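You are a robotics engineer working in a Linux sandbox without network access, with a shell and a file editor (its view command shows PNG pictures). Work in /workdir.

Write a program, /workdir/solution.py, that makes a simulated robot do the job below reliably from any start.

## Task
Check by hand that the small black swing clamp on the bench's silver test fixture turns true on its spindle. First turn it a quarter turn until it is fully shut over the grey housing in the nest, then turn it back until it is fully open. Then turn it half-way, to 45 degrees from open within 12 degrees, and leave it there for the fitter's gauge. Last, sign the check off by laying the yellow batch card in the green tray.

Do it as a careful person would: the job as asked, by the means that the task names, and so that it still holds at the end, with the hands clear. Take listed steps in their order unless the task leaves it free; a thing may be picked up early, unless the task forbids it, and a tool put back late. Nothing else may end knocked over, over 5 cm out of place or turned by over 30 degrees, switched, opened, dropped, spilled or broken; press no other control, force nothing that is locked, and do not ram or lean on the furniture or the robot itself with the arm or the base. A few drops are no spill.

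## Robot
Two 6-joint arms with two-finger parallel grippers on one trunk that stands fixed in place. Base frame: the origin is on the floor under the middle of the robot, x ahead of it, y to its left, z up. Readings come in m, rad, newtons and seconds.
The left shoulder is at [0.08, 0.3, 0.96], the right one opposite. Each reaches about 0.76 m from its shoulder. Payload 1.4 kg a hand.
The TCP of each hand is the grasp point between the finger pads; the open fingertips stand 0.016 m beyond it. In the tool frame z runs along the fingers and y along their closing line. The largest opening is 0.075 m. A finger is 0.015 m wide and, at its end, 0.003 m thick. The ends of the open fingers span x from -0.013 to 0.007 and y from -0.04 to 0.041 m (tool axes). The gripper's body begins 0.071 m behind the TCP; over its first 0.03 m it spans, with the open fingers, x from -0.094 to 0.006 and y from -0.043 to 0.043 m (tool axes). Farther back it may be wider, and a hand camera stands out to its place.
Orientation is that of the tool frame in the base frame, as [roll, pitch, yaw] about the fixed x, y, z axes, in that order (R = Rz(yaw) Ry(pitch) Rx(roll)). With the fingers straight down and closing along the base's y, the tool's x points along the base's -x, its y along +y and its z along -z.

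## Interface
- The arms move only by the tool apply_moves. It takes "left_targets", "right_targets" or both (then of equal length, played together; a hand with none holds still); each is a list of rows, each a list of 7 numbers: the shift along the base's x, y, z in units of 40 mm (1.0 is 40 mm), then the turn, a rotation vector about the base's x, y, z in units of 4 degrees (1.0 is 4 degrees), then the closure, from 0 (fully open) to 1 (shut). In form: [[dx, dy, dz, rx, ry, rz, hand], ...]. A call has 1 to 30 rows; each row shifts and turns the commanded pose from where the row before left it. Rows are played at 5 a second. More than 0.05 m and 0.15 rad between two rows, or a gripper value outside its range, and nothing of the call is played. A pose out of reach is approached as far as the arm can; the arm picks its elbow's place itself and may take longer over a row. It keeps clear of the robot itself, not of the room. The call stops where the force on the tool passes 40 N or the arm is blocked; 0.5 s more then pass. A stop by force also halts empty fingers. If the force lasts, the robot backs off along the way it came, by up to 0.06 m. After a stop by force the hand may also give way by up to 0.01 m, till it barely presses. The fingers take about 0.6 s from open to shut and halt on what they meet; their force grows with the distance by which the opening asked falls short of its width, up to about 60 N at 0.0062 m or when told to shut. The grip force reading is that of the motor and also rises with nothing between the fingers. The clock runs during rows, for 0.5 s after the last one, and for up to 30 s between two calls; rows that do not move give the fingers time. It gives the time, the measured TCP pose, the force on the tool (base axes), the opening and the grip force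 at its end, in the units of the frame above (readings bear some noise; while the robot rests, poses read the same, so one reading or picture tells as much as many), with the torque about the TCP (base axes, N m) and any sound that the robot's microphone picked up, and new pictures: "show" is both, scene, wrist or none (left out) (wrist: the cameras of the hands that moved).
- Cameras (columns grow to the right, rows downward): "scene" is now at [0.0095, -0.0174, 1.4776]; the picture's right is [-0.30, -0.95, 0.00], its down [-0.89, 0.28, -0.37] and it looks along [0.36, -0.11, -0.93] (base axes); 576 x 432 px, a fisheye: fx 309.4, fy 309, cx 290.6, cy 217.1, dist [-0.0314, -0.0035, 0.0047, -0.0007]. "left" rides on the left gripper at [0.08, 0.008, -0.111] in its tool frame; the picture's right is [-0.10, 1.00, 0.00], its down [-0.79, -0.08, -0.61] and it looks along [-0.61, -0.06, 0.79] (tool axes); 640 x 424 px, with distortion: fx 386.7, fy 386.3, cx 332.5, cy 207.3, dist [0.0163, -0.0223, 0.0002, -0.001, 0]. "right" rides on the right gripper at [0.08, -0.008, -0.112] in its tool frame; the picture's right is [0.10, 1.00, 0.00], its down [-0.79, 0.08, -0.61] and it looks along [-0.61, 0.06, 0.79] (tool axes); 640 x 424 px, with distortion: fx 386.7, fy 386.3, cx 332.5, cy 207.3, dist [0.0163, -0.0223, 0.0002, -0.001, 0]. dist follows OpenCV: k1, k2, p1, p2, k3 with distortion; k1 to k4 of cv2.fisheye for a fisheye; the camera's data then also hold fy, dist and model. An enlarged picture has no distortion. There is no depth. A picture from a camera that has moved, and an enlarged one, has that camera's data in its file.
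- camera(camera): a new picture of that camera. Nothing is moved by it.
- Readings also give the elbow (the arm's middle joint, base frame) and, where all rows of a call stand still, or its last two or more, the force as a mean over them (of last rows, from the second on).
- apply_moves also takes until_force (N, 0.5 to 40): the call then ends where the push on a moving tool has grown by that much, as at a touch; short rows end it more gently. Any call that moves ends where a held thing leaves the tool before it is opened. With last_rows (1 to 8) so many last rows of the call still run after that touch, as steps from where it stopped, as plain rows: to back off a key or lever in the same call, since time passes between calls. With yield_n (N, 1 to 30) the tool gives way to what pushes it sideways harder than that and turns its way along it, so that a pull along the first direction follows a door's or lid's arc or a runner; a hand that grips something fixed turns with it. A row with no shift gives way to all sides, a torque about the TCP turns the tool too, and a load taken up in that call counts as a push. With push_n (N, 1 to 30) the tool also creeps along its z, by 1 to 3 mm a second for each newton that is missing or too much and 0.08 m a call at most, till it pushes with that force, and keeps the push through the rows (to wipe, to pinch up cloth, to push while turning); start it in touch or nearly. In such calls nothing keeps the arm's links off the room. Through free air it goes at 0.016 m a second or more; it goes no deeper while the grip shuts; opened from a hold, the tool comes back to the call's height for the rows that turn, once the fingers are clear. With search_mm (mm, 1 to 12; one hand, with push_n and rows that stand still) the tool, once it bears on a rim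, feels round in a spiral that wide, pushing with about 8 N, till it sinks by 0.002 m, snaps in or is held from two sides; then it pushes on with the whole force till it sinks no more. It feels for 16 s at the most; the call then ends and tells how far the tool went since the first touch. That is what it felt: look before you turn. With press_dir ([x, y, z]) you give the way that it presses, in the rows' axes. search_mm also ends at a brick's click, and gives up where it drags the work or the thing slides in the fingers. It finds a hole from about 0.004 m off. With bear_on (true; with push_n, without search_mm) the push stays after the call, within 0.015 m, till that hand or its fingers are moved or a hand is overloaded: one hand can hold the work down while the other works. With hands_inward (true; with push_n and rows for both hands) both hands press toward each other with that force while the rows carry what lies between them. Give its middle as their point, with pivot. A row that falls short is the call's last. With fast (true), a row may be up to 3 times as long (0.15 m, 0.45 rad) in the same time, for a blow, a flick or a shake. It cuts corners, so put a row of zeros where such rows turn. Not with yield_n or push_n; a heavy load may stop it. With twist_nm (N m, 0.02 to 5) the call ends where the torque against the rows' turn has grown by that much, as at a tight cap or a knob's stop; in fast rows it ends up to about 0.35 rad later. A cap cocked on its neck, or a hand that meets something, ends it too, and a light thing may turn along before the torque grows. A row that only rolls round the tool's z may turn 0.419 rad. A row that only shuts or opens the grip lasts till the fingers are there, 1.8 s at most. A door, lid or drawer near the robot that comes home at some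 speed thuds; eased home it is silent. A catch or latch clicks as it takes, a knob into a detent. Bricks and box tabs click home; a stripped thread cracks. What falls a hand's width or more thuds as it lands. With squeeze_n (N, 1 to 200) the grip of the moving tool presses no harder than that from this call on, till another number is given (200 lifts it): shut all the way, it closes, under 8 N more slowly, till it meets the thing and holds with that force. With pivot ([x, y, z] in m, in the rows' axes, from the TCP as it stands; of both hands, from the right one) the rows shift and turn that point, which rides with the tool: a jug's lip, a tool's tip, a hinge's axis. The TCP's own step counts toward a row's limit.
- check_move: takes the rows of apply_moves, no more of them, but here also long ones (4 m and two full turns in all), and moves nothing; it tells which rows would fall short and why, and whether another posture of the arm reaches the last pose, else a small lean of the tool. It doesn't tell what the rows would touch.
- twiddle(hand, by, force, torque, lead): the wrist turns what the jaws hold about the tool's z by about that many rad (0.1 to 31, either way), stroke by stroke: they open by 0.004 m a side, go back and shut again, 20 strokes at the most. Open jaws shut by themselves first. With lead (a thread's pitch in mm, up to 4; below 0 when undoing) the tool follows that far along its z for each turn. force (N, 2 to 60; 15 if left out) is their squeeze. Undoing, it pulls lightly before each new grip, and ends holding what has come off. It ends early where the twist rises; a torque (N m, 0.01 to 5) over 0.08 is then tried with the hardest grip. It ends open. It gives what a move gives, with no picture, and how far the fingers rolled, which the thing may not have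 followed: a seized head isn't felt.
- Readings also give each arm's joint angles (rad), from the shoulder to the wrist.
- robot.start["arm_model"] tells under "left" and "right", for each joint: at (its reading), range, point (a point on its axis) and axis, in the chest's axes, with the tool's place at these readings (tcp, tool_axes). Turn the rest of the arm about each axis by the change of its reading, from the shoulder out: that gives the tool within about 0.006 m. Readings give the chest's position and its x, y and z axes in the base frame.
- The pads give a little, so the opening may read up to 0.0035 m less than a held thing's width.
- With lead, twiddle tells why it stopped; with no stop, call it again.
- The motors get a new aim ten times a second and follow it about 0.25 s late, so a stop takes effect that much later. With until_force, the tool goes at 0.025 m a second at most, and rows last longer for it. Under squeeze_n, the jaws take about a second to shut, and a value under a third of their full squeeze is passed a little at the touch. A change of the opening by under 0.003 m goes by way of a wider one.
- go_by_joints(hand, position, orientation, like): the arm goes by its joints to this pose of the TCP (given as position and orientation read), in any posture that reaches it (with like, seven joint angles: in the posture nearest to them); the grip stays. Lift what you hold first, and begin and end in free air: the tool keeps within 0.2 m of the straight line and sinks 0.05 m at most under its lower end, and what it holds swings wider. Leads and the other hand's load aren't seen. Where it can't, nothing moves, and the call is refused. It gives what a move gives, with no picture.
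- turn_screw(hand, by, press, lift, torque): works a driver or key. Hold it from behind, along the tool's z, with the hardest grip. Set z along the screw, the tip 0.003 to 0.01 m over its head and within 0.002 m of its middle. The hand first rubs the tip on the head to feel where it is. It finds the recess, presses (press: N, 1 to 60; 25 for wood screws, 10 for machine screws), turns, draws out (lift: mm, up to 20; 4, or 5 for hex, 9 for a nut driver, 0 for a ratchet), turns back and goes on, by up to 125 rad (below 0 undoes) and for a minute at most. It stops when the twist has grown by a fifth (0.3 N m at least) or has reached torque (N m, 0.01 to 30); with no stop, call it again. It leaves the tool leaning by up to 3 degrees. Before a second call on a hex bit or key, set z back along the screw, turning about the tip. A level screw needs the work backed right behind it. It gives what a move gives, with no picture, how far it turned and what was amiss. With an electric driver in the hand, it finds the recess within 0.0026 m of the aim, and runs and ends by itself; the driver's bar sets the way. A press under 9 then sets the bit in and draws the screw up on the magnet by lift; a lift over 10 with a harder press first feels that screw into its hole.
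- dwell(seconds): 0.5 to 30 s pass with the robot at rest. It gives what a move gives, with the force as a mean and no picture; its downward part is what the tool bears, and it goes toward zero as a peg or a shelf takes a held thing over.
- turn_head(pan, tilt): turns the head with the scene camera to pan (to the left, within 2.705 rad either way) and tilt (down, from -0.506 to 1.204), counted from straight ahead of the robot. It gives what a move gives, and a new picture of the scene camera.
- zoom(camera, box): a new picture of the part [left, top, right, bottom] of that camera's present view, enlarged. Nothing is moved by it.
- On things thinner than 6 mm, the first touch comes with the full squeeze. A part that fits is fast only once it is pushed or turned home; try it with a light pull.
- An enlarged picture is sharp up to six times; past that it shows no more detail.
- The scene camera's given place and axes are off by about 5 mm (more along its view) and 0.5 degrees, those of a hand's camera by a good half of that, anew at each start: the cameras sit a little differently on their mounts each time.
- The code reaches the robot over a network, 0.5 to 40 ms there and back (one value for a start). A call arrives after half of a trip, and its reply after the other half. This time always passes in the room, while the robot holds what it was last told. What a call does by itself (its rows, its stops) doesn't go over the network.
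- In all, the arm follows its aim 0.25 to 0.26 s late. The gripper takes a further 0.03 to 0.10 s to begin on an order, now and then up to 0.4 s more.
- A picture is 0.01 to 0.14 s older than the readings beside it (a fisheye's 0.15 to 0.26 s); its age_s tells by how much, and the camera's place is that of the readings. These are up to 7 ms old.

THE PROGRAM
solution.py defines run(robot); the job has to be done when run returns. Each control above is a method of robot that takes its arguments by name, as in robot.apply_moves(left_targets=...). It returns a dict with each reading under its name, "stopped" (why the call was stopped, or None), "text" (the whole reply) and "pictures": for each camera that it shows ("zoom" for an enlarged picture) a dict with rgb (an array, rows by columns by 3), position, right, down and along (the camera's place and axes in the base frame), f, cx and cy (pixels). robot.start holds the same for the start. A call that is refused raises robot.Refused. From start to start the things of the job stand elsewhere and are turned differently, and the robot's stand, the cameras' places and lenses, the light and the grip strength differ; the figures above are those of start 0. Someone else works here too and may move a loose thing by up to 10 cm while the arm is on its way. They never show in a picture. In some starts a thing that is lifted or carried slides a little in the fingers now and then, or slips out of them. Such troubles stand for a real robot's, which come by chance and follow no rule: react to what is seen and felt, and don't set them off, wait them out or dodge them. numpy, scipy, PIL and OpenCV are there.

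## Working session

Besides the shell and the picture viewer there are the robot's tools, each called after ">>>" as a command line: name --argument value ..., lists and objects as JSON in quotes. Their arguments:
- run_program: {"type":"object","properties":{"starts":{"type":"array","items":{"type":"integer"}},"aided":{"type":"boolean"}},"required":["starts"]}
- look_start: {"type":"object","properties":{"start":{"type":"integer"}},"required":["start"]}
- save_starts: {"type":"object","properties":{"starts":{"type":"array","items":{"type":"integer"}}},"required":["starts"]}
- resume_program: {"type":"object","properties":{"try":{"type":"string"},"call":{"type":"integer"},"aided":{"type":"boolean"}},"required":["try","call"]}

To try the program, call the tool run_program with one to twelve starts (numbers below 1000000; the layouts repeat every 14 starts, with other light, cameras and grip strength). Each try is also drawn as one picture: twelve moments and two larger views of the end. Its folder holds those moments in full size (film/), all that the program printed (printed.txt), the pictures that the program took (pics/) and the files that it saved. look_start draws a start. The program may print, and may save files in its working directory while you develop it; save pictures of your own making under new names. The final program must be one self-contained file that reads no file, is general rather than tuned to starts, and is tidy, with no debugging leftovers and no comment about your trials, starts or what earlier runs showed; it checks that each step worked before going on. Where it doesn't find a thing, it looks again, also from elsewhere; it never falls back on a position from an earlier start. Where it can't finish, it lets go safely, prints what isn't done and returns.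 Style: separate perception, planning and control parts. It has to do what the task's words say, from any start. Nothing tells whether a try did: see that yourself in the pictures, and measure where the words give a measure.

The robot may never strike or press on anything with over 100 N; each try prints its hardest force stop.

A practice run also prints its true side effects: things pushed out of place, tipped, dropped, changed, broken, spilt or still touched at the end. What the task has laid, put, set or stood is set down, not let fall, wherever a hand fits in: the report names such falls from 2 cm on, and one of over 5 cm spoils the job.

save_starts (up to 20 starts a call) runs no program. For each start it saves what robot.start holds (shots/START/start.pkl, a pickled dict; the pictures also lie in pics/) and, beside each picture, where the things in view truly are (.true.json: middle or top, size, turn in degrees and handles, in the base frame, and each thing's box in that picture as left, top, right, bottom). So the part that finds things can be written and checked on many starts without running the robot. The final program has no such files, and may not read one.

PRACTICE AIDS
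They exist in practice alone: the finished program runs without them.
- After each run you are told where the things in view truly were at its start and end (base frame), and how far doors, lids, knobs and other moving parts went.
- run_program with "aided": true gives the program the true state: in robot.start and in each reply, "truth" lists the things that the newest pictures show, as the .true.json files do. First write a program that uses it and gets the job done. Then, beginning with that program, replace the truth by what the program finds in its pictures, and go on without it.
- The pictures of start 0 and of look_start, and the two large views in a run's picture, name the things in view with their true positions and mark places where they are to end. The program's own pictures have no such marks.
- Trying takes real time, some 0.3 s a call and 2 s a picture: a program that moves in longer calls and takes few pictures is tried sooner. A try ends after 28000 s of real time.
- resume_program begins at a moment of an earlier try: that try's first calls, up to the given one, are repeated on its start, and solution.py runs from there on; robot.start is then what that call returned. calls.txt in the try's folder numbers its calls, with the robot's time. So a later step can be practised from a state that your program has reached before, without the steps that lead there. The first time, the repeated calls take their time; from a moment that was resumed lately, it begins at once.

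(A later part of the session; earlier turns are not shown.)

```bash
cd /workdir/dev; wc -l p*.py dbg.py; cat mk.sh; cat p1_head.py p2_see.py
```

```text
  140 p1_head.py
  245 p2_see.py
  161 p3_eyes.py
  227 p4_plan.py
  372 p5_ctl.py
   51 dbg.py
 1196 total
#!/bin/bash
cd /workdir/dev
cat p1_head.py p2_see.py p3_eyes.py p4_plan.py p5_ctl.py > /workdir/solution.py
[ -n "$1" ] && sed "s/@MODE@/$1/" dbg.py >> /workdir/solution.py
python3 -m py_compile /workdir/solution.py
"""Check the swing clamp on the test fixture by hand, then sign off with the batch card.

The clamp lies at the end of the arm's reach, so the hand comes in level and
turns it in strokes, holding its tab by the ends or by the faces. The card is
wider than the jaws and lies flat, so it is slid over the bench's edge, pinched
there and let down into the tray.

Lengths are in metres and angles in degrees, in the base frame unless noted.
"""
from collections import namedtuple

import cv2
import numpy as np
from scipy.optimize import least_squares
from scipy.spatial.transform import Rotation


class Unfinished(Exception):
    """A step could not be done."""


# =============================================================================
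# Geometry and the shapes of the things
# =============================================================================

UP = np.array([0.0, 0.0, 1.0])


def rotation(vector):
    return cv2.Rodrigues(np.asarray(vector, float))[0]


def turn_between(start, end):
    """Rotation vector (rad) that takes one set of axes to another."""
    return Rotation.from_matrix(end @ start.T).as_rotvec()


def spin(angle):
    return rotation(UP * np.radians(angle))


def bearing(vector):
    return np.degrees(np.arctan2(vector[1], vector[0]))


def wrap(angle, period=360.0):
    return (angle + period / 2) % period - period / 2


def tool_axes(yaw, dip, roll=0.0):
    """Fingers pointing toward yaw and down by dip; unrolled, they close level."""
    return spin(yaw) @ rotation([0, np.radians(90 + dip), 0]) @ spin(roll)


class Pose(namedtuple("Pose", "p R")):
    """A frame: its origin, and its axes as columns."""

    def place(self, points):
        return np.asarray(points) @ self.R.T + self.p

    def local(self, points):
        return (np.asarray(points) - self.p) @ self.R

    def shifted(self, by):
        return Pose(self.p + by, self.R)

    def backed(self, by):
        return self.shifted(-by * self.R[:, 2])

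    def swung(self, centre, angle):
        return Pose(centre + spin(angle) @ (self.p - centre), spin(angle) @ self.R)

    @property
    def heading(self):
        return bearing(self.R[:, 0])

    @property
    def tilt(self):
        return np.degrees(np.arccos(min(1.0, abs(self.R[2, 2]))))


def rectangle(size, z=0.0):
    return np.array([(i * size[0] / 2, j * size[1] / 2, z)
                     for i, j in ((1, 1), (-1, 1), (-1, -1), (1, -1))])


def drum(x, radius, low, high):
    return np.array([(x + radius * np.cos(a), radius * np.sin(a), z)
                     for a in np.arange(24) * np.pi / 12 for z in (low, high)])


def bevelled(low, high, bevel):
    corners = np.array([(i, j, k) for i in (0, 1) for j in (0, 1) for k in (0, 1)])
    return np.vstack([np.where(corners, high - inset, low + inset)
                      for inset in bevel * (1 - np.eye(3))])


JAW_SPAN = 0.075            # largest opening
TIP = 0.016                 # fingertips beyond the TCP
CARD_SIZE = (0.127, 0.076)
TRAY_SIZE = (0.26, 0.19)
TRAY_HEIGHT, TRAY_FLOOR, TRAY_WALL = 0.045, 0.005, 0.008
CLAMP_ABOVE_BENCH = 0.165   # top of the clamp's post
CLAMP_LIFT = 0.010          # of the open clamp's arm above the post
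CLAMP_STROKE = 0.008        # by which it sinks as it shuts
TAB_MIDDLE, TAB_LENGTH, TAB_THICKNESS = 0.008, 0.040, 0.008
OPEN, HALF_WAY, SHUT = 0.0, 45.0, 90.0

# A model is a list of convex parts, each a colour and its vertices.
CARD = [("yellow", rectangle(CARD_SIZE))]
TRAY = [("green", np.vstack([rectangle(TRAY_SIZE, TRAY_HEIGHT),
                             rectangle(np.subtract(TRAY_SIZE, 0.012))]))]


def clamp_lift(angle):
    return CLAMP_LIFT - CLAMP_STROKE * np.clip(angle / SHUT, 0, 1)


def clamp_model(angle):
    """The clamp at this angle from open: origin on top of its post, x along its arm."""
    z = clamp_lift(angle)
    tab = bevelled(np.array([TAB_MIDDLE - TAB_LENGTH / 2, -TAB_THICKNESS / 2, z + 0.008]),
                   np.array([TAB_MIDDLE + TAB_LENGTH / 2, TAB_THICKNESS / 2, z + 0.0315]), 0.0015)
    arm = np.array([(x, side * half, z + h)
                    for x, half in ((-0.012, 0.010), (0.028, 0.010), (0.054, 0.007))
                    for side in (-1, 1) for h in (0, 0.009)])
    return [("black", tab), ("silver", arm),
            ("black", drum(0, 0.0055, 0, z)), ("silver", drum(0, 0.009, -0.024, 0)),
            ("yellow", drum(0.044, 0.0045, z - 0.0035, z)),
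            ("yellow", drum(0.044, 0.004, z + 0.009, z + 0.012))]


def finger_model(opening):
    """The ends of both fingers, in the tool frame."""
    end = ((0.005, 0, TIP), (0.005, 0.002, TIP), (-0.008, 0, TIP),
           (0.007, 0, -0.008), (0.007, 0.006, -0.008), (-0.024, 0, -0.008))
    return [("black", np.array([(x, side * (opening / 2 + y), z) for x, y, z in end]))
            for side in (-1, 1)]


# =============================================================================
# Perception
# =============================================================================

GREY, YELLOW, GREEN = range(3)
# The layer in which a part's outline shows, and the sign of the step outward.
CONTRAST = {"black": (GREY, 1), "silver": (GREY, 0), "yellow": (YELLOW, -1), "green": (GREEN, -1)}

Outline = namedtuple("Outline", "points pixels normals layers signs")
Match = namedtuple("Match", "pose quality")


def project(picture, points):
    offsets = np.atleast_2d(points) - picture["position"]
    x, y, z = (offsets @ picture[axis] for axis in ("right", "down", "along"))
    if picture.get("model") == "fisheye":
        radius = np.hypot(x, y) + 1e-9
        angle = np.arctan2(radius, z)
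        gain = angle * np.polyval([*picture["dist"][::-1], 1], angle ** 2) / radius
        a, b = x * gain, y * gain
    else:
        k1, k2, p1, p2, k3 = picture.get("dist", np.zeros(5))
        x, y = x / z, y / z
        r2 = x * x + y * y
        gain = np.polyval([k3, k2, k1, 1], np.minimum(r2, 2.0))
        a = x * gain + 2 * p1 * x * y + p2 * (r2 + 2 * x * x)
        b = y * gain + 2 * p2 * x * y + p1 * (r2 + 2 * y * y)
    return np.c_[picture["cx"] + picture["f"] * a,
                 picture["cy"] + picture.get("fy", picture["f"]) * b]


def rays(picture, pixels):
    lens = np.array([[picture["f"], 0, picture["cx"]],
                     [0, picture.get("fy", picture["f"]), picture["cy"]], [0, 0, 1]])
    lib = cv2.fisheye if picture.get("model") == "fisheye" else cv2
    flat = lib.undistortPoints(np.array(pixels, float).reshape(-1, 1, 2), lens,
                               np.array(picture.get("dist", np.zeros(5)), float))[:, 0]
    return flat[:, :1] * picture["right"] + flat[:, 1:] * picture["down"] + picture["along"]


def level(height):
    return Pose(UP * height, np.eye(3))


def on_plane(picture, pixels, plane):
    """Where the pixels' rays meet the x-y plane of a frame, in that frame."""
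    eye, directions = plane.local(picture["position"]), rays(picture, pixels) @ plane.R
    return eye - directions * eye[2] / directions[:, 2:]


def colour_layers(picture, blur):
    red, green, blue = cv2.split(cv2.GaussianBlur(picture["rgb"].astype(np.float32), (0, 0), blur))
    return (red + green + blue) / 3, (red + green) / 2 - blue, green - (red + blue) / 2


def sample(image, pixels):
    pixels = pixels.astype(np.float32)
    return cv2.remap(image, pixels[..., 0], pixels[..., 1], cv2.INTER_LINEAR,
                     borderMode=cv2.BORDER_REPLICATE)


def in_picture(picture, pixels, margin=3):
    rows, columns = picture["rgb"].shape[:2]
    return ((pixels > margin) & (pixels < np.array([columns, rows]) - 1 - margin)).all(-1)


def outside_by(polygon, points):
    """How far points lie outside a convex, counter-clockwise polygon (inside: below 0)."""
    sides = np.roll(polygon, -1, 0) - polygon
    normals = np.c_[sides[:, 1], -sides[:, 0]] / (np.linalg.norm(sides, axis=1)[:, None] + 1e-12)
    return ((points[..., None, :] - polygon) * normals).sum(-1).max(-1)


def outline(picture, model, pose, spacing):
    """Points along the visible outlines of a model whose parts are stacked along its z."""
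    eye = pose.local(picture["position"])[2]
    hulls = []
    for colour, vertices in model:
        pixels = project(picture, pose.place(vertices))
        order = cv2.convexHull(pixels.astype(np.float32), returnPoints=False)[:, 0]
        heights = vertices[:, 2]
        depth = abs(np.clip(eye, heights.min(), heights.max()) - eye) + 1e-3 * abs(heights.mean() - eye)
        hulls.append((colour, vertices[order], pixels[order], depth))
    pieces = []
    for colour, corners, polygon, depth in hulls:
        sides = np.roll(polygon, -1, 0) - polygon
        lengths = np.linalg.norm(sides, axis=1)
        ends = np.r_[0, np.cumsum(lengths)]
        steps = np.arange(spacing / 2, ends[-1], max(spacing, ends[-1] / 250))
        side = np.searchsorted(ends, steps) - 1
        share = ((steps - ends[side]) / lengths[side])[:, None]
        points = corners[side] * (1 - share) + np.roll(corners, -1, 0)[side] * share
        pixels = project(picture, pose.place(points))
        normals = np.c_[sides[side, 1], -sides[side, 0]] / lengths[side, None]
        layer, sign = CONTRAST[colour]
        signs = np.full(len(steps), sign)
        seen = in_picture(picture, pixels)
        for other_colour, _, other, other_depth in hulls:
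            if other_depth < depth:
                seen &= outside_by(other, pixels) > 1
            elif colour == "silver" and other_colour == "black":
                signs[outside_by(other, pixels + 2 * normals) < 0] = -1
        pieces.append([a[seen] for a in (points, pixels, normals, np.full(len(steps), layer), signs)])
    return Outline(*map(np.concatenate, zip(*pieces)))


def search(picture, model, guesses, span, blur=2.0, count=1):
    """Slide the guessed poses over the picture by up to span pixels; the best places first."""
    layers = colour_layers(picture, blur)
    scale = 0.3 * blur / (cv2.GaussianBlur(layers[GREY], (0, 0), blur) + 15)
    slopes = [[np.pad(cv2.Sobel(layer, cv2.CV_32F, 1 - k, k) * scale, span) for k in (0, 1)]
              for layer in layers]
    best, which = np.full((span + 1, span + 1), -1.0), np.zeros((span + 1, span + 1), int)
    for index, guess in enumerate(guesses):
        edge = outline(picture, model, guess, 4.0)
        clear = edge.signs != 0
        score = np.zeros(best.shape, np.float32)
        for (u, v), normal, layer, sign in zip(np.rint(edge.pixels[clear]).astype(int),
                                               *(a[clear] for a in edge[2:])):
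            window = np.s_[v:v + 2 * span + 1:2, u:u + 2 * span + 1:2]
            along_u, along_v = slopes[layer]
            nu, nv = map(float, sign * normal)
            score += np.clip(nu * along_u[window] + nv * along_v[window], -0.4, 0.4)
        score /= max(clear.sum(), 20)
        which[score > best] = index
        best = np.maximum(best, score)
    found = []
    for _ in range(count):
        row, column = np.unravel_index(best.argmax(), best.shape)
        guess = guesses[which[row, column]]
        ray = rays(picture, project(picture, guess.p) + [2 * column - span, 2 * row - span])[0]
        depth = (guess.p - picture["position"]) @ picture["along"]
        found.append(Pose(picture["position"] + ray * depth, guess.R))
        best[max(row - 10, 0):row + 11, max(column - 10, 0):column + 11] = -1
    return found


def nearest_edges(layers, edge, reach):
    """For each outline point, the best edge within reach pixels across it, and its strength."""
    steps = np.arange(-reach - 1, reach + 1.01, 0.5)
    across = edge.pixels[:, None] + steps[:, None] * edge.normals[:, None]
    profiles = np.array([sample(layer, across) for layer in layers])
    rows = np.arange(len(across))
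    profile = profiles[edge.layers, rows] / (profiles[GREY].mean(1)[:, None] + 15)
    slope, steps = profile[:, 4:] - profile[:, :-4], steps[2:-2]
    slope = np.where(edge.signs[:, None] == 0, abs(slope), slope * edge.signs[:, None])
    peak = np.clip((slope * np.exp(-0.5 * (steps / reach) ** 2)).argmax(1), 1, len(steps) - 2)
    before, at, after = (slope[rows, peak + k] for k in (-1, 0, 1))
    between = np.clip(0.5 * (before - after) / np.minimum(before - 2 * at + after, -1e-6), -1, 1)
    return edge.pixels + (steps[peak] + 0.5 * between)[:, None] * edge.normals, at


def fit(picture, model, guess, tilt, heading=30.0, place=(0.1, 0.1, 0.1), reaches=(8, 6, 4, 3, 2, 2)):
    """Fit a model's outlines to the picture's edges.

    tilt, heading and place say how far the guess may be off. The quality is the
    share of the outline that ends up on a clear edge.
    """
    layers = colour_layers(picture, 0.8)
    spread = np.r_[place, np.radians([tilt, tilt, heading])]

    def pose_at(change):
        change = change * spread
        return Pose(guess.p + change[:3], rotation([*change[3:5], 0]) @ rotation(UP * change[5]) @ guess.R)

    def misses(change):
        return ((project(picture, pose_at(change).place(edge.points)) - hits) * edge.normals).sum(1)

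    change = np.zeros(6)
    for reach in reaches:
        edge = outline(picture, model, pose_at(change), 3.0)
        if np.count_nonzero(edge.signs) < 12:
            return Match(guess, 0.0)
        hits, strength = nearest_edges(layers, edge, reach)
        weights = np.clip(strength / 0.2, 0, 1) * np.where(edge.signs == 0, 0.5, 1)
        soft = reach / 4

        def residuals(change):
            miss = misses(change)
            return np.r_[weights * np.sign(miss) * soft * np.sqrt(np.log1p((miss / soft) ** 2)), change]

        change = least_squares(residuals, change, x_scale="jac", max_nfev=12).x
    good = (abs(misses(change)) < 1.5) & (strength > 0.08)
    return Match(pose_at(change), good[edge.signs != 0].mean())


def variants(picture, pose, turns=(0,), distances=(1,)):
    """The pose turned a little, and nearer and farther along the line of sight."""
    eye = picture["position"]
    return [Pose(eye + (pose.p - eye) * distance, spin(turn) @ pose.R)
            for turn in turns for distance in distances]


def blobs(picture, colour):
    """Convex outlines of the patches of a colour, the largest first, and how full they are."""
    hue, saturation, value = cv2.split(cv2.cvtColor(cv2.blur(picture["rgb"], (3, 3)), cv2.COLOR_RGB2HSV))
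    low, high = {"yellow": (21, 36), "green": (50, 85)}[colour]
    mask = ((hue >= low) & (hue <= high) & (saturation > 70) & (value > 35)).astype(np.uint8)
    contours = cv2.findContours(cv2.morphologyEx(mask, cv2.MORPH_CLOSE, np.ones((5, 5))),
                                cv2.RETR_EXTERNAL, cv2.CHAIN_APPROX_NONE)[0]
    return [c[:, 0] for c in sorted(contours, key=cv2.contourArea, reverse=True) if cv2.contourArea(c) > 100]


def rectangles(picture, colour, plane, size, slack):
    """Patches of a colour that have about this size if they lie in the plane; the likeliest first."""
    found = []
    for blob in blobs(picture, colour):
        flat = on_plane(picture, blob, plane)[:, :2].astype(np.float32)
        middle, sides, angle = cv2.minAreaRect(flat)
        misfit = abs(np.sort(sides)[::-1] / size - 1).max()
        pose = Pose(plane.place([*middle, 0]), plane.R @ spin(angle + 90 * (sides[0] < sides[1])))
        ahead = (pose.p - picture["position"]) @ picture["along"]
        if misfit < slack and 0 < ahead and np.hypot(*pose.p[:2]) < 0.95:
            found.append((misfit + 1 - cv2.contourArea(flat) / np.prod(sides), pose))
    return [pose for _, pose in sorted(found, key=lambda item: item[0])]


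def bench_edge(picture, card):
    """The bench's front edge near the card, as a frame whose x points onto the bench."""
    grey, yellow, green = colour_layers(picture, 1.0)
    shades = np.dstack([np.log(grey + 10), yellow / (grey + 10), green / (grey + 10)])
    around = card.place(drum(0, 0.085, 0, 0))
    around = project(picture, around[around[:, 0] > card.p[0]])
    bench = np.median(sample(shades, around[None])[0], axis=0)
    inward, along = np.arange(0.06, -0.40, -0.001), np.arange(-0.16, 0.16, 0.004)
    grid = np.stack([*np.meshgrid(inward, along), np.zeros((len(along), len(inward)))], -1)
    best = (0.0, None)
    for angle in np.arange(-12, 12.1, 0.75):
        frame = Pose(card.p, spin(angle))
        pixels = project(picture, frame.place(grid.reshape(-1, 3))).reshape(*grid.shape[:2], 2)
        strips = sample(shades, pixels) - bench
        on_bench = (abs(strips) < (0.25, 0.09, 0.06)).all(-1) & in_picture(picture, pixels)
        plain = (abs(strips) < (0.9, 0.3, 0.1)).all(-1) & in_picture(picture, pixels)
        counted = on_bench[:, :-7] & plain[:, 7:]
        drop = np.where(counted, strips[:, :-7, 0] - strips[:, 7:, 0], 0)
        steep = np.flatnonzero((drop > 0.08).sum(0) > 0.7 * np.maximum(counted.sum(0), 25))
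        if len(steep):
            near = steep[steep < steep[0] + 10]
            step = drop[:, near].sum(0)
            if step.sum() > best[0]:
                distance = np.average(inward[near] - 0.0035, weights=step ** 2)
                best = (step.sum(), Pose(frame.place([distance, 0, 0]), frame.R))
    return best[1]
```

```bash
cd /workdir/dev; cat p3_eyes.py p4_plan.py
```

```text
Survey = namedtuple("Survey", "card tray edge")


class Eyes:
    """What the head camera finds."""

    BENCH_VIEWS = ((0.0, 0.85), (0.45, 0.85), (-0.45, 0.85), (0.0, 0.55), (0.0, 1.15))
    CLAMP_VIEWS = ((0.25, 0.6), (0.65, 0.6), (-0.15, 0.6), (-0.55, 0.6), (0.25, 0.35))

    def __init__(self, robot):
        self.robot = robot
        self.view = self.picture = self.bench = None

    def look(self, view=None):
        """A new picture, from another head position if one is given."""
        if view in (None, self.view):
            reply = self.robot.camera(camera="scene")
        else:
            self.robot.turn_head(pan=view[0], tilt=view[1])
            self.robot.dwell(seconds=0.5)
            self.view, reply = view, self.robot.camera(camera="scene")
        self.picture = reply["pictures"]["scene"]
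        return self.picture

    def zoom(self, point, half):
        rows, columns = self.picture["rgb"].shape[:2]
        u, v = np.clip(project(self.picture, point)[0], half, [columns - half, rows - half])
        box = [int(side) for side in (u - half, v - half, u + half, v + half)]
        return self.robot.zoom(camera="scene", box=box)["pictures"]["zoom"]

    def survey(self):
        """Card, tray and bench edge, each None if not seen; the best of several views."""
        surveys = []
        for view in self.BENCH_VIEWS:
            self.look(view)
            surveys.append(self.survey_view())
            card, tray, edge = surveys[-1]
            if card and tray and (edge or lies_in(card, tray)):
                return surveys[-1]
        self.look(self.BENCH_VIEWS[0])
        return max(surveys, key=lambda survey: sum(map(bool, survey)))

    def survey_view(self):
        # Until the things' sizes have told the bench's height, the chest's stands in for it.
        plane = level(self.robot.start["chest position"][2] if self.bench is None else self.bench)
        card = edge = None
        for guess in rectangles(self.picture, "yellow", plane, CARD_SIZE, 0.4)[:3]:
            rough = fit(self.picture, CARD, guess, tilt=2, reaches=(8, 5, 3, 2)).pose
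            close = self.zoom(rough.p - [0.06, 0, 0], 105)
            match = fit(close, CARD, rough, tilt=6)
            if match.quality > 0.55:
                card = match.pose
                if card.tilt < 5:
                    card = fit(close, CARD, Pose(card.p, spin(card.heading)), tilt=0.3, reaches=(3, 2)).pose
                    edge = bench_edge(close, card)
                    if self.bench is None:
                        self.bench = card.p[2]
                break
        return Survey(card, self.tray() if self.bench is not None else None, edge)

    def tray(self, last=None):
        """The tray in the newest picture, which may show only a part of it."""
        guesses = [pose.shifted(-UP * TRAY_HEIGHT / 2) for pose in
                   rectangles(self.picture, "green", level(self.bench + TRAY_HEIGHT / 2), TRAY_SIZE, 0.35)]
        if last:
            guesses += search(self.picture, TRAY, variants(self.picture, last, range(-30, 31, 6)), 60)
        matches = [fit(self.picture, TRAY, guess, tilt=0.3, place=(0.1, 0.1, 0.0005)) for guess in guesses]
        best = max(matches, key=lambda match: match.quality, default=Match(None, 0))
        return best.pose if best.quality > 0.45 else None

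    def card_near(self, card):
        """The card on the bench near where it last lay, though partly hidden; or None."""
        close = self.zoom(card.p, 70)
        guess = search(close, CARD, variants(close, card, (-8, -4, 0, 4, 8)), 120)[0]
        guess = Pose(on_plane(close, project(close, guess.p), level(card.p[2]))[0] + UP * card.p[2], guess.R)
        match = fit(close, CARD, guess, tilt=0.05, place=(0.1, 0.1, 0.0001))
        return match.pose if match.quality > 0.35 else None

    def held_card(self, hand):
        """The card's pose if it sticks out from between these fingertips, else None."""
        tips = hand.backed(-TIP).p
        jaw_plane = Pose(tips, hand.R[:, [2, 0, 1]] * np.sign(hand.R[2, 1]) ** np.array([0, 1, 1]))
        close = self.zoom(hand.backed(-0.06).p, 80)
        for guess in rectangles(close, "yellow", jaw_plane, CARD_SIZE, 0.3):
            match = fit(close, CARD, guess, tilt=5, place=(0.1, 0.1, 0.1))
            grip = match.pose.local(tips)
            if match.quality > 0.5 and abs(grip[2]) < 0.03 and outside_by(CARD[0][1][:, :2], grip[:2]) < 0.02:
                return match.pose
        return None

    def find_clamp(self):
        """The open clamp: its post's top, and the heading of its arm."""
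        model, plane = clamp_model(OPEN), level(self.bench + CLAMP_ABOVE_BENCH)
        for view in self.CLAMP_VIEWS:
            self.look(view)
            middle = spin(np.degrees(view[0])) @ [0.72, 0, 0] + plane.p
            wide = self.zoom(middle, 100)
            guesses = variants(wide, Pose(middle, spin(-90)), (-20, -10, 0, 10, 20))
            for spot in search(wide, model, guesses, 280, blur=1.5, count=3):
                spot = Pose(on_plane(wide, project(wide, spot.p), plane)[0] + plane.p, spot.R)
                close = self.zoom(spot.p, 48)
                guess = search(close, model, variants(close, spot, range(-20, 21, 5), (0.96, 1, 1.04)), 30)[0]
                match = fit(close, model, guess, tilt=0.3, place=(0.015, 0.015, 0.008))
                if match.quality > 0.65:
                    return match.pose
        return None

    def clamp_angle(self, open_clamp):
        """How far the clamp is turned from the pose in which it was found open, or None."""
        close = self.zoom(open_clamp.p, 48)
        matches = []
        for angle in (0, 15, 30, 45, 60, 75, 90):
            model = clamp_model(angle)
            guess = search(close, model, variants(close, open_clamp, (angle - 5, angle, angle + 5)), 6)[0]
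            matches.append(fit(close, model, guess, tilt=0.1, place=(0.001,) * 3, reaches=(5, 3, 2)))
        best = max(matches, key=lambda match: match.quality)
        model = clamp_model(wrap(best.pose.heading - open_clamp.heading))
        best = fit(close, model, best.pose, tilt=0.1, place=(0.001,) * 3, reaches=(3, 2, 2))
        return wrap(best.pose.heading - open_clamp.heading) if best.quality > 0.5 else None


class HandCamera:
    """Finds things in the frame of the arm's own readings, whose errors then cancel."""

    def __init__(self, robot, arm):
        self.robot, self.arm = robot, arm
        self.offsets = []

    def take(self):
        """A picture, with the camera's place corrected by where it sees the fingertips."""
        picture = dict(self.robot.camera(camera=self.arm.side)["pictures"][self.arm.side])
        hand = self.arm.pose
        if self.arm.width > 0.03:
            model = finger_model(self.arm.width)
            match = fit(picture, model, search(picture, model, [hand], 18)[0],
                        tilt=0.1, heading=0.1, place=(0.004,) * 3, reaches=(4, 3, 2, 2))
            if match.quality > 0.5:
                self.offsets.append(hand.local(match.pose.p))
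        if self.offsets:
            picture["position"] = picture["position"] - hand.R @ np.median(self.offsets, axis=0)
        return picture

    def find(self, model, expected, span, least):
        """The thing's pose if it is seen within span pixels of where it is expected, else None."""
        picture = self.take()
        guesses = variants(picture, expected, (-8, 0, 8), (0.9, 0.95, 1, 1.05, 1.1))
        matches = [fit(picture, model, guess, tilt=4, reaches=(10, 8, 6, 4, 3, 2, 2))
                   for guess in search(picture, model, guesses, span, blur=2.5, count=2)]
        best = max(matches, key=lambda match: match.quality)
        return best.pose if best.quality > least else None


def tray_margin(points, tray):
    """How far points lie within the tray's walls, seen from above."""
    return -outside_by(rectangle(TRAY_SIZE)[:, :2], tray.local(points)[..., :2]) - TRAY_WALL


def lies_in(card, tray):
    return tray_margin(card.place(CARD[0][1]), tray).min() > -0.008 and card.p[2] < tray.p[2] + 0.03


# =============================================================================
# Planning
# =============================================================================


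class Kinematics:
    NEUTRAL = np.array([0.0, 0.7, 1.3, 0.3, 1.57, 0.0])
    ELBOW, LEAST_BEND, MARGIN = 2, 0.5, 0.06

    def __init__(self, start, side):
        model, chest = start["arm_model"][side], np.array(start["chest position"])
        self.joints = [i for i, axis in enumerate(model["axis"]) if any(axis)]
        self.at, self.range, points, axes = (np.array(model[key])[self.joints]
                                             for key in ("at", "range", "point", "axis"))
        self.points, self.axes = points + chest, axes / np.linalg.norm(axes, axis=1)[:, None]
        self.tool = Pose(chest + model["tcp"], Rotation.from_matrix(np.transpose(model["tool_axes"])).as_matrix())
        self.shoulder = self.points[0]

    def forward(self, angles):
        """The tool's pose, and each joint's point and axis."""
        link, points, axes = Pose(np.zeros(3), np.eye(3)), [], []
        for point, axis, turn in zip(self.points, self.axes, angles - self.at):
            points.append(link.place(point))
            axes.append(link.R @ axis)
            turned = rotation(axis * turn)
            link = Pose(link.place(point - turned @ point), link.R @ turned)
        return Pose(link.place(self.tool.p), link.R @ self.tool.R), np.array(points), np.array(axes)

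    def solve(self, goal):
        """Joint angles for a pose, clear of the joints' ends and of a straight elbow; or None."""
        low, high = self.range[:, 0] + self.MARGIN, self.range[:, 1] - self.MARGIN
        low[self.ELBOW] = self.LEAST_BEND
        angles = self.NEUTRAL
        for _ in range(40):
            pose, points, axes = self.forward(angles)
            error = np.r_[goal.p - pose.p, 0.2 * cv2.Rodrigues(goal.R @ pose.R.T)[0].ravel()]
            if np.linalg.norm(error) < 3e-4:
                return angles
            jacobian = np.vstack([np.cross(axes, pose.p - points).T, 0.2 * axes.T])
            step = np.linalg.solve(jacobian.T @ jacobian + 1e-4 * np.eye(6), jacobian.T @ error)
            angles = np.clip(angles + step * min(1, 0.4 / abs(step).max()), low, high)
        return None

    def reaches(self, *poses):
        return all(self.solve(pose) is not None for pose in poses)

    def azimuth(self, point):
        return bearing(point - self.shoulder)


def rest_pose(kinematics, aside=50):
    """Drawn in above the bench's level and swung outward, out of the head camera's way."""
    yaw = aside * np.sign(kinematics.shoulder[1])
    return Pose(kinematics.shoulder + spin(yaw) @ [0.27, 0, 0.13], tool_axes(yaw, 75))


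# ---- The clamp --------------------------------------------------------------

Stroke = namedtuple("Stroke", "by_ends yaw start end")
GRIP_HEIGHT = 0.026         # of the TCP above the underside of the clamp's arm
MOST_SKEW = 18              # between the closing line and the tab held by its ends
MOST_ALIGNING = 14          # turn that closing on the tab's faces may give it


def grip_pose(post, heading, angle, yaw, by_ends):
    """The level hand on the tab of a clamp that points toward heading."""
    axes = tool_axes(yaw, 0)
    on_tab = spin(heading) @ [TAB_MIDDLE if by_ends else 0.004, 0, clamp_lift(angle) + GRIP_HEIGHT]
    return Pose(post + on_tab, axes).backed(0.002 * by_ends)


def yaw_limits(kinematics, post, open_heading):
    """The range of yaws with which the hand can hold the tab."""
    limits = []
    for way in (-1, 1):
        yaw = kinematics.azimuth(post)
        while kinematics.reaches(grip_pose(post, open_heading + HALF_WAY, HALF_WAY, yaw + way, way > 0)):
            yaw += way
        limits.append(yaw)
    return limits


def plan_stroke(angle, goal, open_heading, limits):
    """The grip that takes the clamp nearest to the goal without letting go, or None."""
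    low, high = limits
    strokes = []
    yaw = np.clip(open_heading + angle, low, high)
    if abs(yaw - open_heading - angle) <= MOST_ALIGNING:
        strokes.append(Stroke(False, yaw, yaw - open_heading,
                              np.clip(open_heading + goal, low, high) - open_heading))
    square = open_heading + 90
    skew = np.clip(square + max(angle, goal) - high, 0, MOST_SKEW)
    if square + angle - skew <= high + 3:
        strokes.append(Stroke(True, square + angle - skew, angle, min(goal, high + skew - square + 1)))
    return min(strokes, key=lambda stroke: abs(stroke.end - goal), default=None)


# ---- The card ---------------------------------------------------------------

OVERHANG = 0.038            # wanted, of the card's outermost corner
LEAST_INSET = 0.016         # planned, of the card's middle from the edge
PINCH_DIP, PINCH_OPENING = 25, 0.05
LAY_OPENING = 0.034


def overhang(card, edge):
    return -edge.local(card.place(CARD[0][1]))[:, 0].min()


def inset(card, edge):
    return edge.local(card.p)[0]


def wanted_inset(card, edge):
    return max(overhang(card, edge) + inset(card, edge) - OVERHANG, LEAST_INSET)


def gap_to_tray(card, tray):
    rim, corners = rectangle(TRAY_SIZE)[:, :2], CARD[0][1]
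    card_outside = outside_by(rim, tray.local(card.place(corners))[:, :2]).min()
    tray_outside = outside_by(corners[:, :2], card.local(tray.place(rectangle(TRAY_SIZE)))[:, :2]).min()
    return min(card_outside, tray_outside)


def pinch_pose(kinematics, card, edge):
    """The hand with its fingertips above and below the middle of what overhangs."""
    along = np.arange(-0.09, 0.09, 0.001)
    line = edge.place(np.c_[np.full(len(along), -0.013), along + edge.local(card.p)[1], 0 * along])
    chord = line[outside_by(CARD[0][1][:, :2], card.local(line)[:, :2]) < 0]
    if not len(chord):
        return None
    outward = np.sign(kinematics.shoulder[1])
    axes = tool_axes(edge.heading - 5 * outward, PINCH_DIP, 90 * outward)
    tips = chord.mean(0) + edge.R[:, 0] * 0.006 + axes[:, 0] * 0.002
    return Pose(tips, axes).backed(TIP)


def can_pinch(kinematics, card, tray, edge):
    if not -0.012 < inset(card, edge) - wanted_inset(card, edge) < 0.006 or gap_to_tray(card, tray) < 0.008:
        return False
    pose = pinch_pose(kinematics, card, edge)
    return pose is not None and kinematics.reaches(pose, pose.shifted([-0.04, 0, 0]), pose.shifted(0.1 * UP))


def plan_slide(kinematics, card, tray, edge):
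    """The next straight shift of the card toward a place where this arm can pinch it, or None."""
    outward = edge.R[:, 0] * (wanted_inset(card, edge) - inset(card, edge))
    least_gap = min(gap_to_tray(card, tray) - 0.002, 0.015)

    def free(*corners):
        return all(gap_to_tray(card.shifted(a + (b - a) * t), tray) > least_gap
                   for a, b in zip(corners, corners[1:]) for t in np.linspace(0, 1, 12))

    for aside in sorted(np.arange(-0.30, 0.301, 0.02), key=abs):
        sideways = edge.R[:, 1] * aside
        shift = outward + sideways
        if gap_to_tray(card.shifted(shift), tray) > 0.02 and can_pinch(kinematics, card.shifted(shift), tray, edge):
            if free(0 * shift, shift):
                return shift
            if free(0 * shift, sideways, shift):
                return sideways
    return None


def press_pose(kinematics, point, shift):
    """The steepest hand that can press on the point and slide it by the shift: its dip and pose."""
    for dip in range(75, 44, -5):
        pose = Pose(point, tool_axes(kinematics.azimuth(point + shift / 2), dip)).backed(TIP)
        if kinematics.reaches(pose.shifted(0.05 * UP), pose.shifted(-0.01 * UP), pose.shifted(shift),
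                              pose.shifted(shift + 0.07 * UP)):
            return dip, pose
    return 0, None


def hand_hull(opening):
    """Points on the outside of the fingers, the gripper's body and the camera, in the tool frame."""
    sections = ((TIP, -0.013, 0.003), (0.0, -0.022, 0.006), (-0.02, -0.035, 0.011),
                (-0.045, -0.06, 0.02), (-0.071, -0.094, 0.028))
    fingers = [(x, side * (opening / 2 + thickness), z)
               for z, back, thickness in sections for x in (back, 0.007) for side in (-1, 1)]
    body = [(x, y, z) for x in (-0.094, 0.006) for y in (-0.045, 0.045) for z in (-0.071, -0.101, -0.13)]
    camera = [(x, y, z) for x in (0.066, 0.094) for y in (-0.022, 0.022) for z in (-0.126, -0.098)]
    return np.array(fingers + body + camera)


def lay_dip(height):
    """The hand steepens as it sinks into the tray, to keep clear of the rim."""
    return np.interp(height, (0.005, 0.055), (60, PINCH_DIP))


def lay_path(spot, yaw, roll, first_height):
    """Poses and openings that let the lower fingertip down onto a spot of the tray's floor."""
    path = []
    for step, height in enumerate(np.linspace(first_height, 0.005, 7)):
        axes, opening = tool_axes(yaw, lay_dip(height), roll), LAY_OPENING * min(step / 4, 1)
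        lower_tip = [0, -np.sign(axes[2, 1]) * opening / 2, TIP]
        path.append((Pose(spot + UP * height - axes @ lower_tip, axes), opening))
    return path


def plan_lay(kinematics, held, tray):
    """The way of laying the card (its corners in the tool frame) with the most room, or None."""
    roll = 90 * np.sign(kinematics.shoulder[1])
    heights = np.arange(0.01, 0.08, 0.001)
    touching = heights[np.argmin(abs(heights - (held[:, 2].max() - TIP) * np.sin(np.radians(lay_dip(heights)))))]
    spots = tray.place([(x, y, TRAY_FLOOR) for x in np.arange(-0.11, 0.111, 0.005)
                        for y in np.arange(-0.08, 0.081, 0.005)])
    azimuth, options = kinematics.azimuth(tray.p), []
    for yaw in azimuth + np.arange(-80, 81, 8):
        path = lay_path(np.zeros(3), yaw, roll, touching)
        laid = (held - [0, 0, TIP]) @ tool_axes(yaw, 0, roll).T
        laid = np.vstack([laid + spin(yaw) @ [ahead, 0, 0] for ahead in (0, 0.012)])
        room = tray_margin(spots[:, None] + laid, tray).min(1)
        hand = np.vstack([pose.place(hand_hull(opening)) for pose, opening in path])
        above_rim = hand[:, 2] + TRAY_FLOOR - TRAY_HEIGHT
        low = above_rim < 0.03
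        clear = np.maximum(tray_margin(spots[:, None] + hand[low], tray), 1.5 * above_rim[low])
        room = np.minimum(np.minimum(room, clear.min(1)), 0.03) + 0.05 * room
        options.append((room.max() - 4e-5 * abs(yaw - azimuth), yaw, spots[room.argmax()]))
    for room, yaw, spot in sorted(options, key=lambda option: -option[0]):
        path = lay_path(spot, yaw, roll, touching)
        first, last = path[0][0], path[-1][0]
        if room > -0.01 and kinematics.reaches(first.shifted(0.06 * UP), first, last, last.backed(0.08)):
            return path
    return None
```

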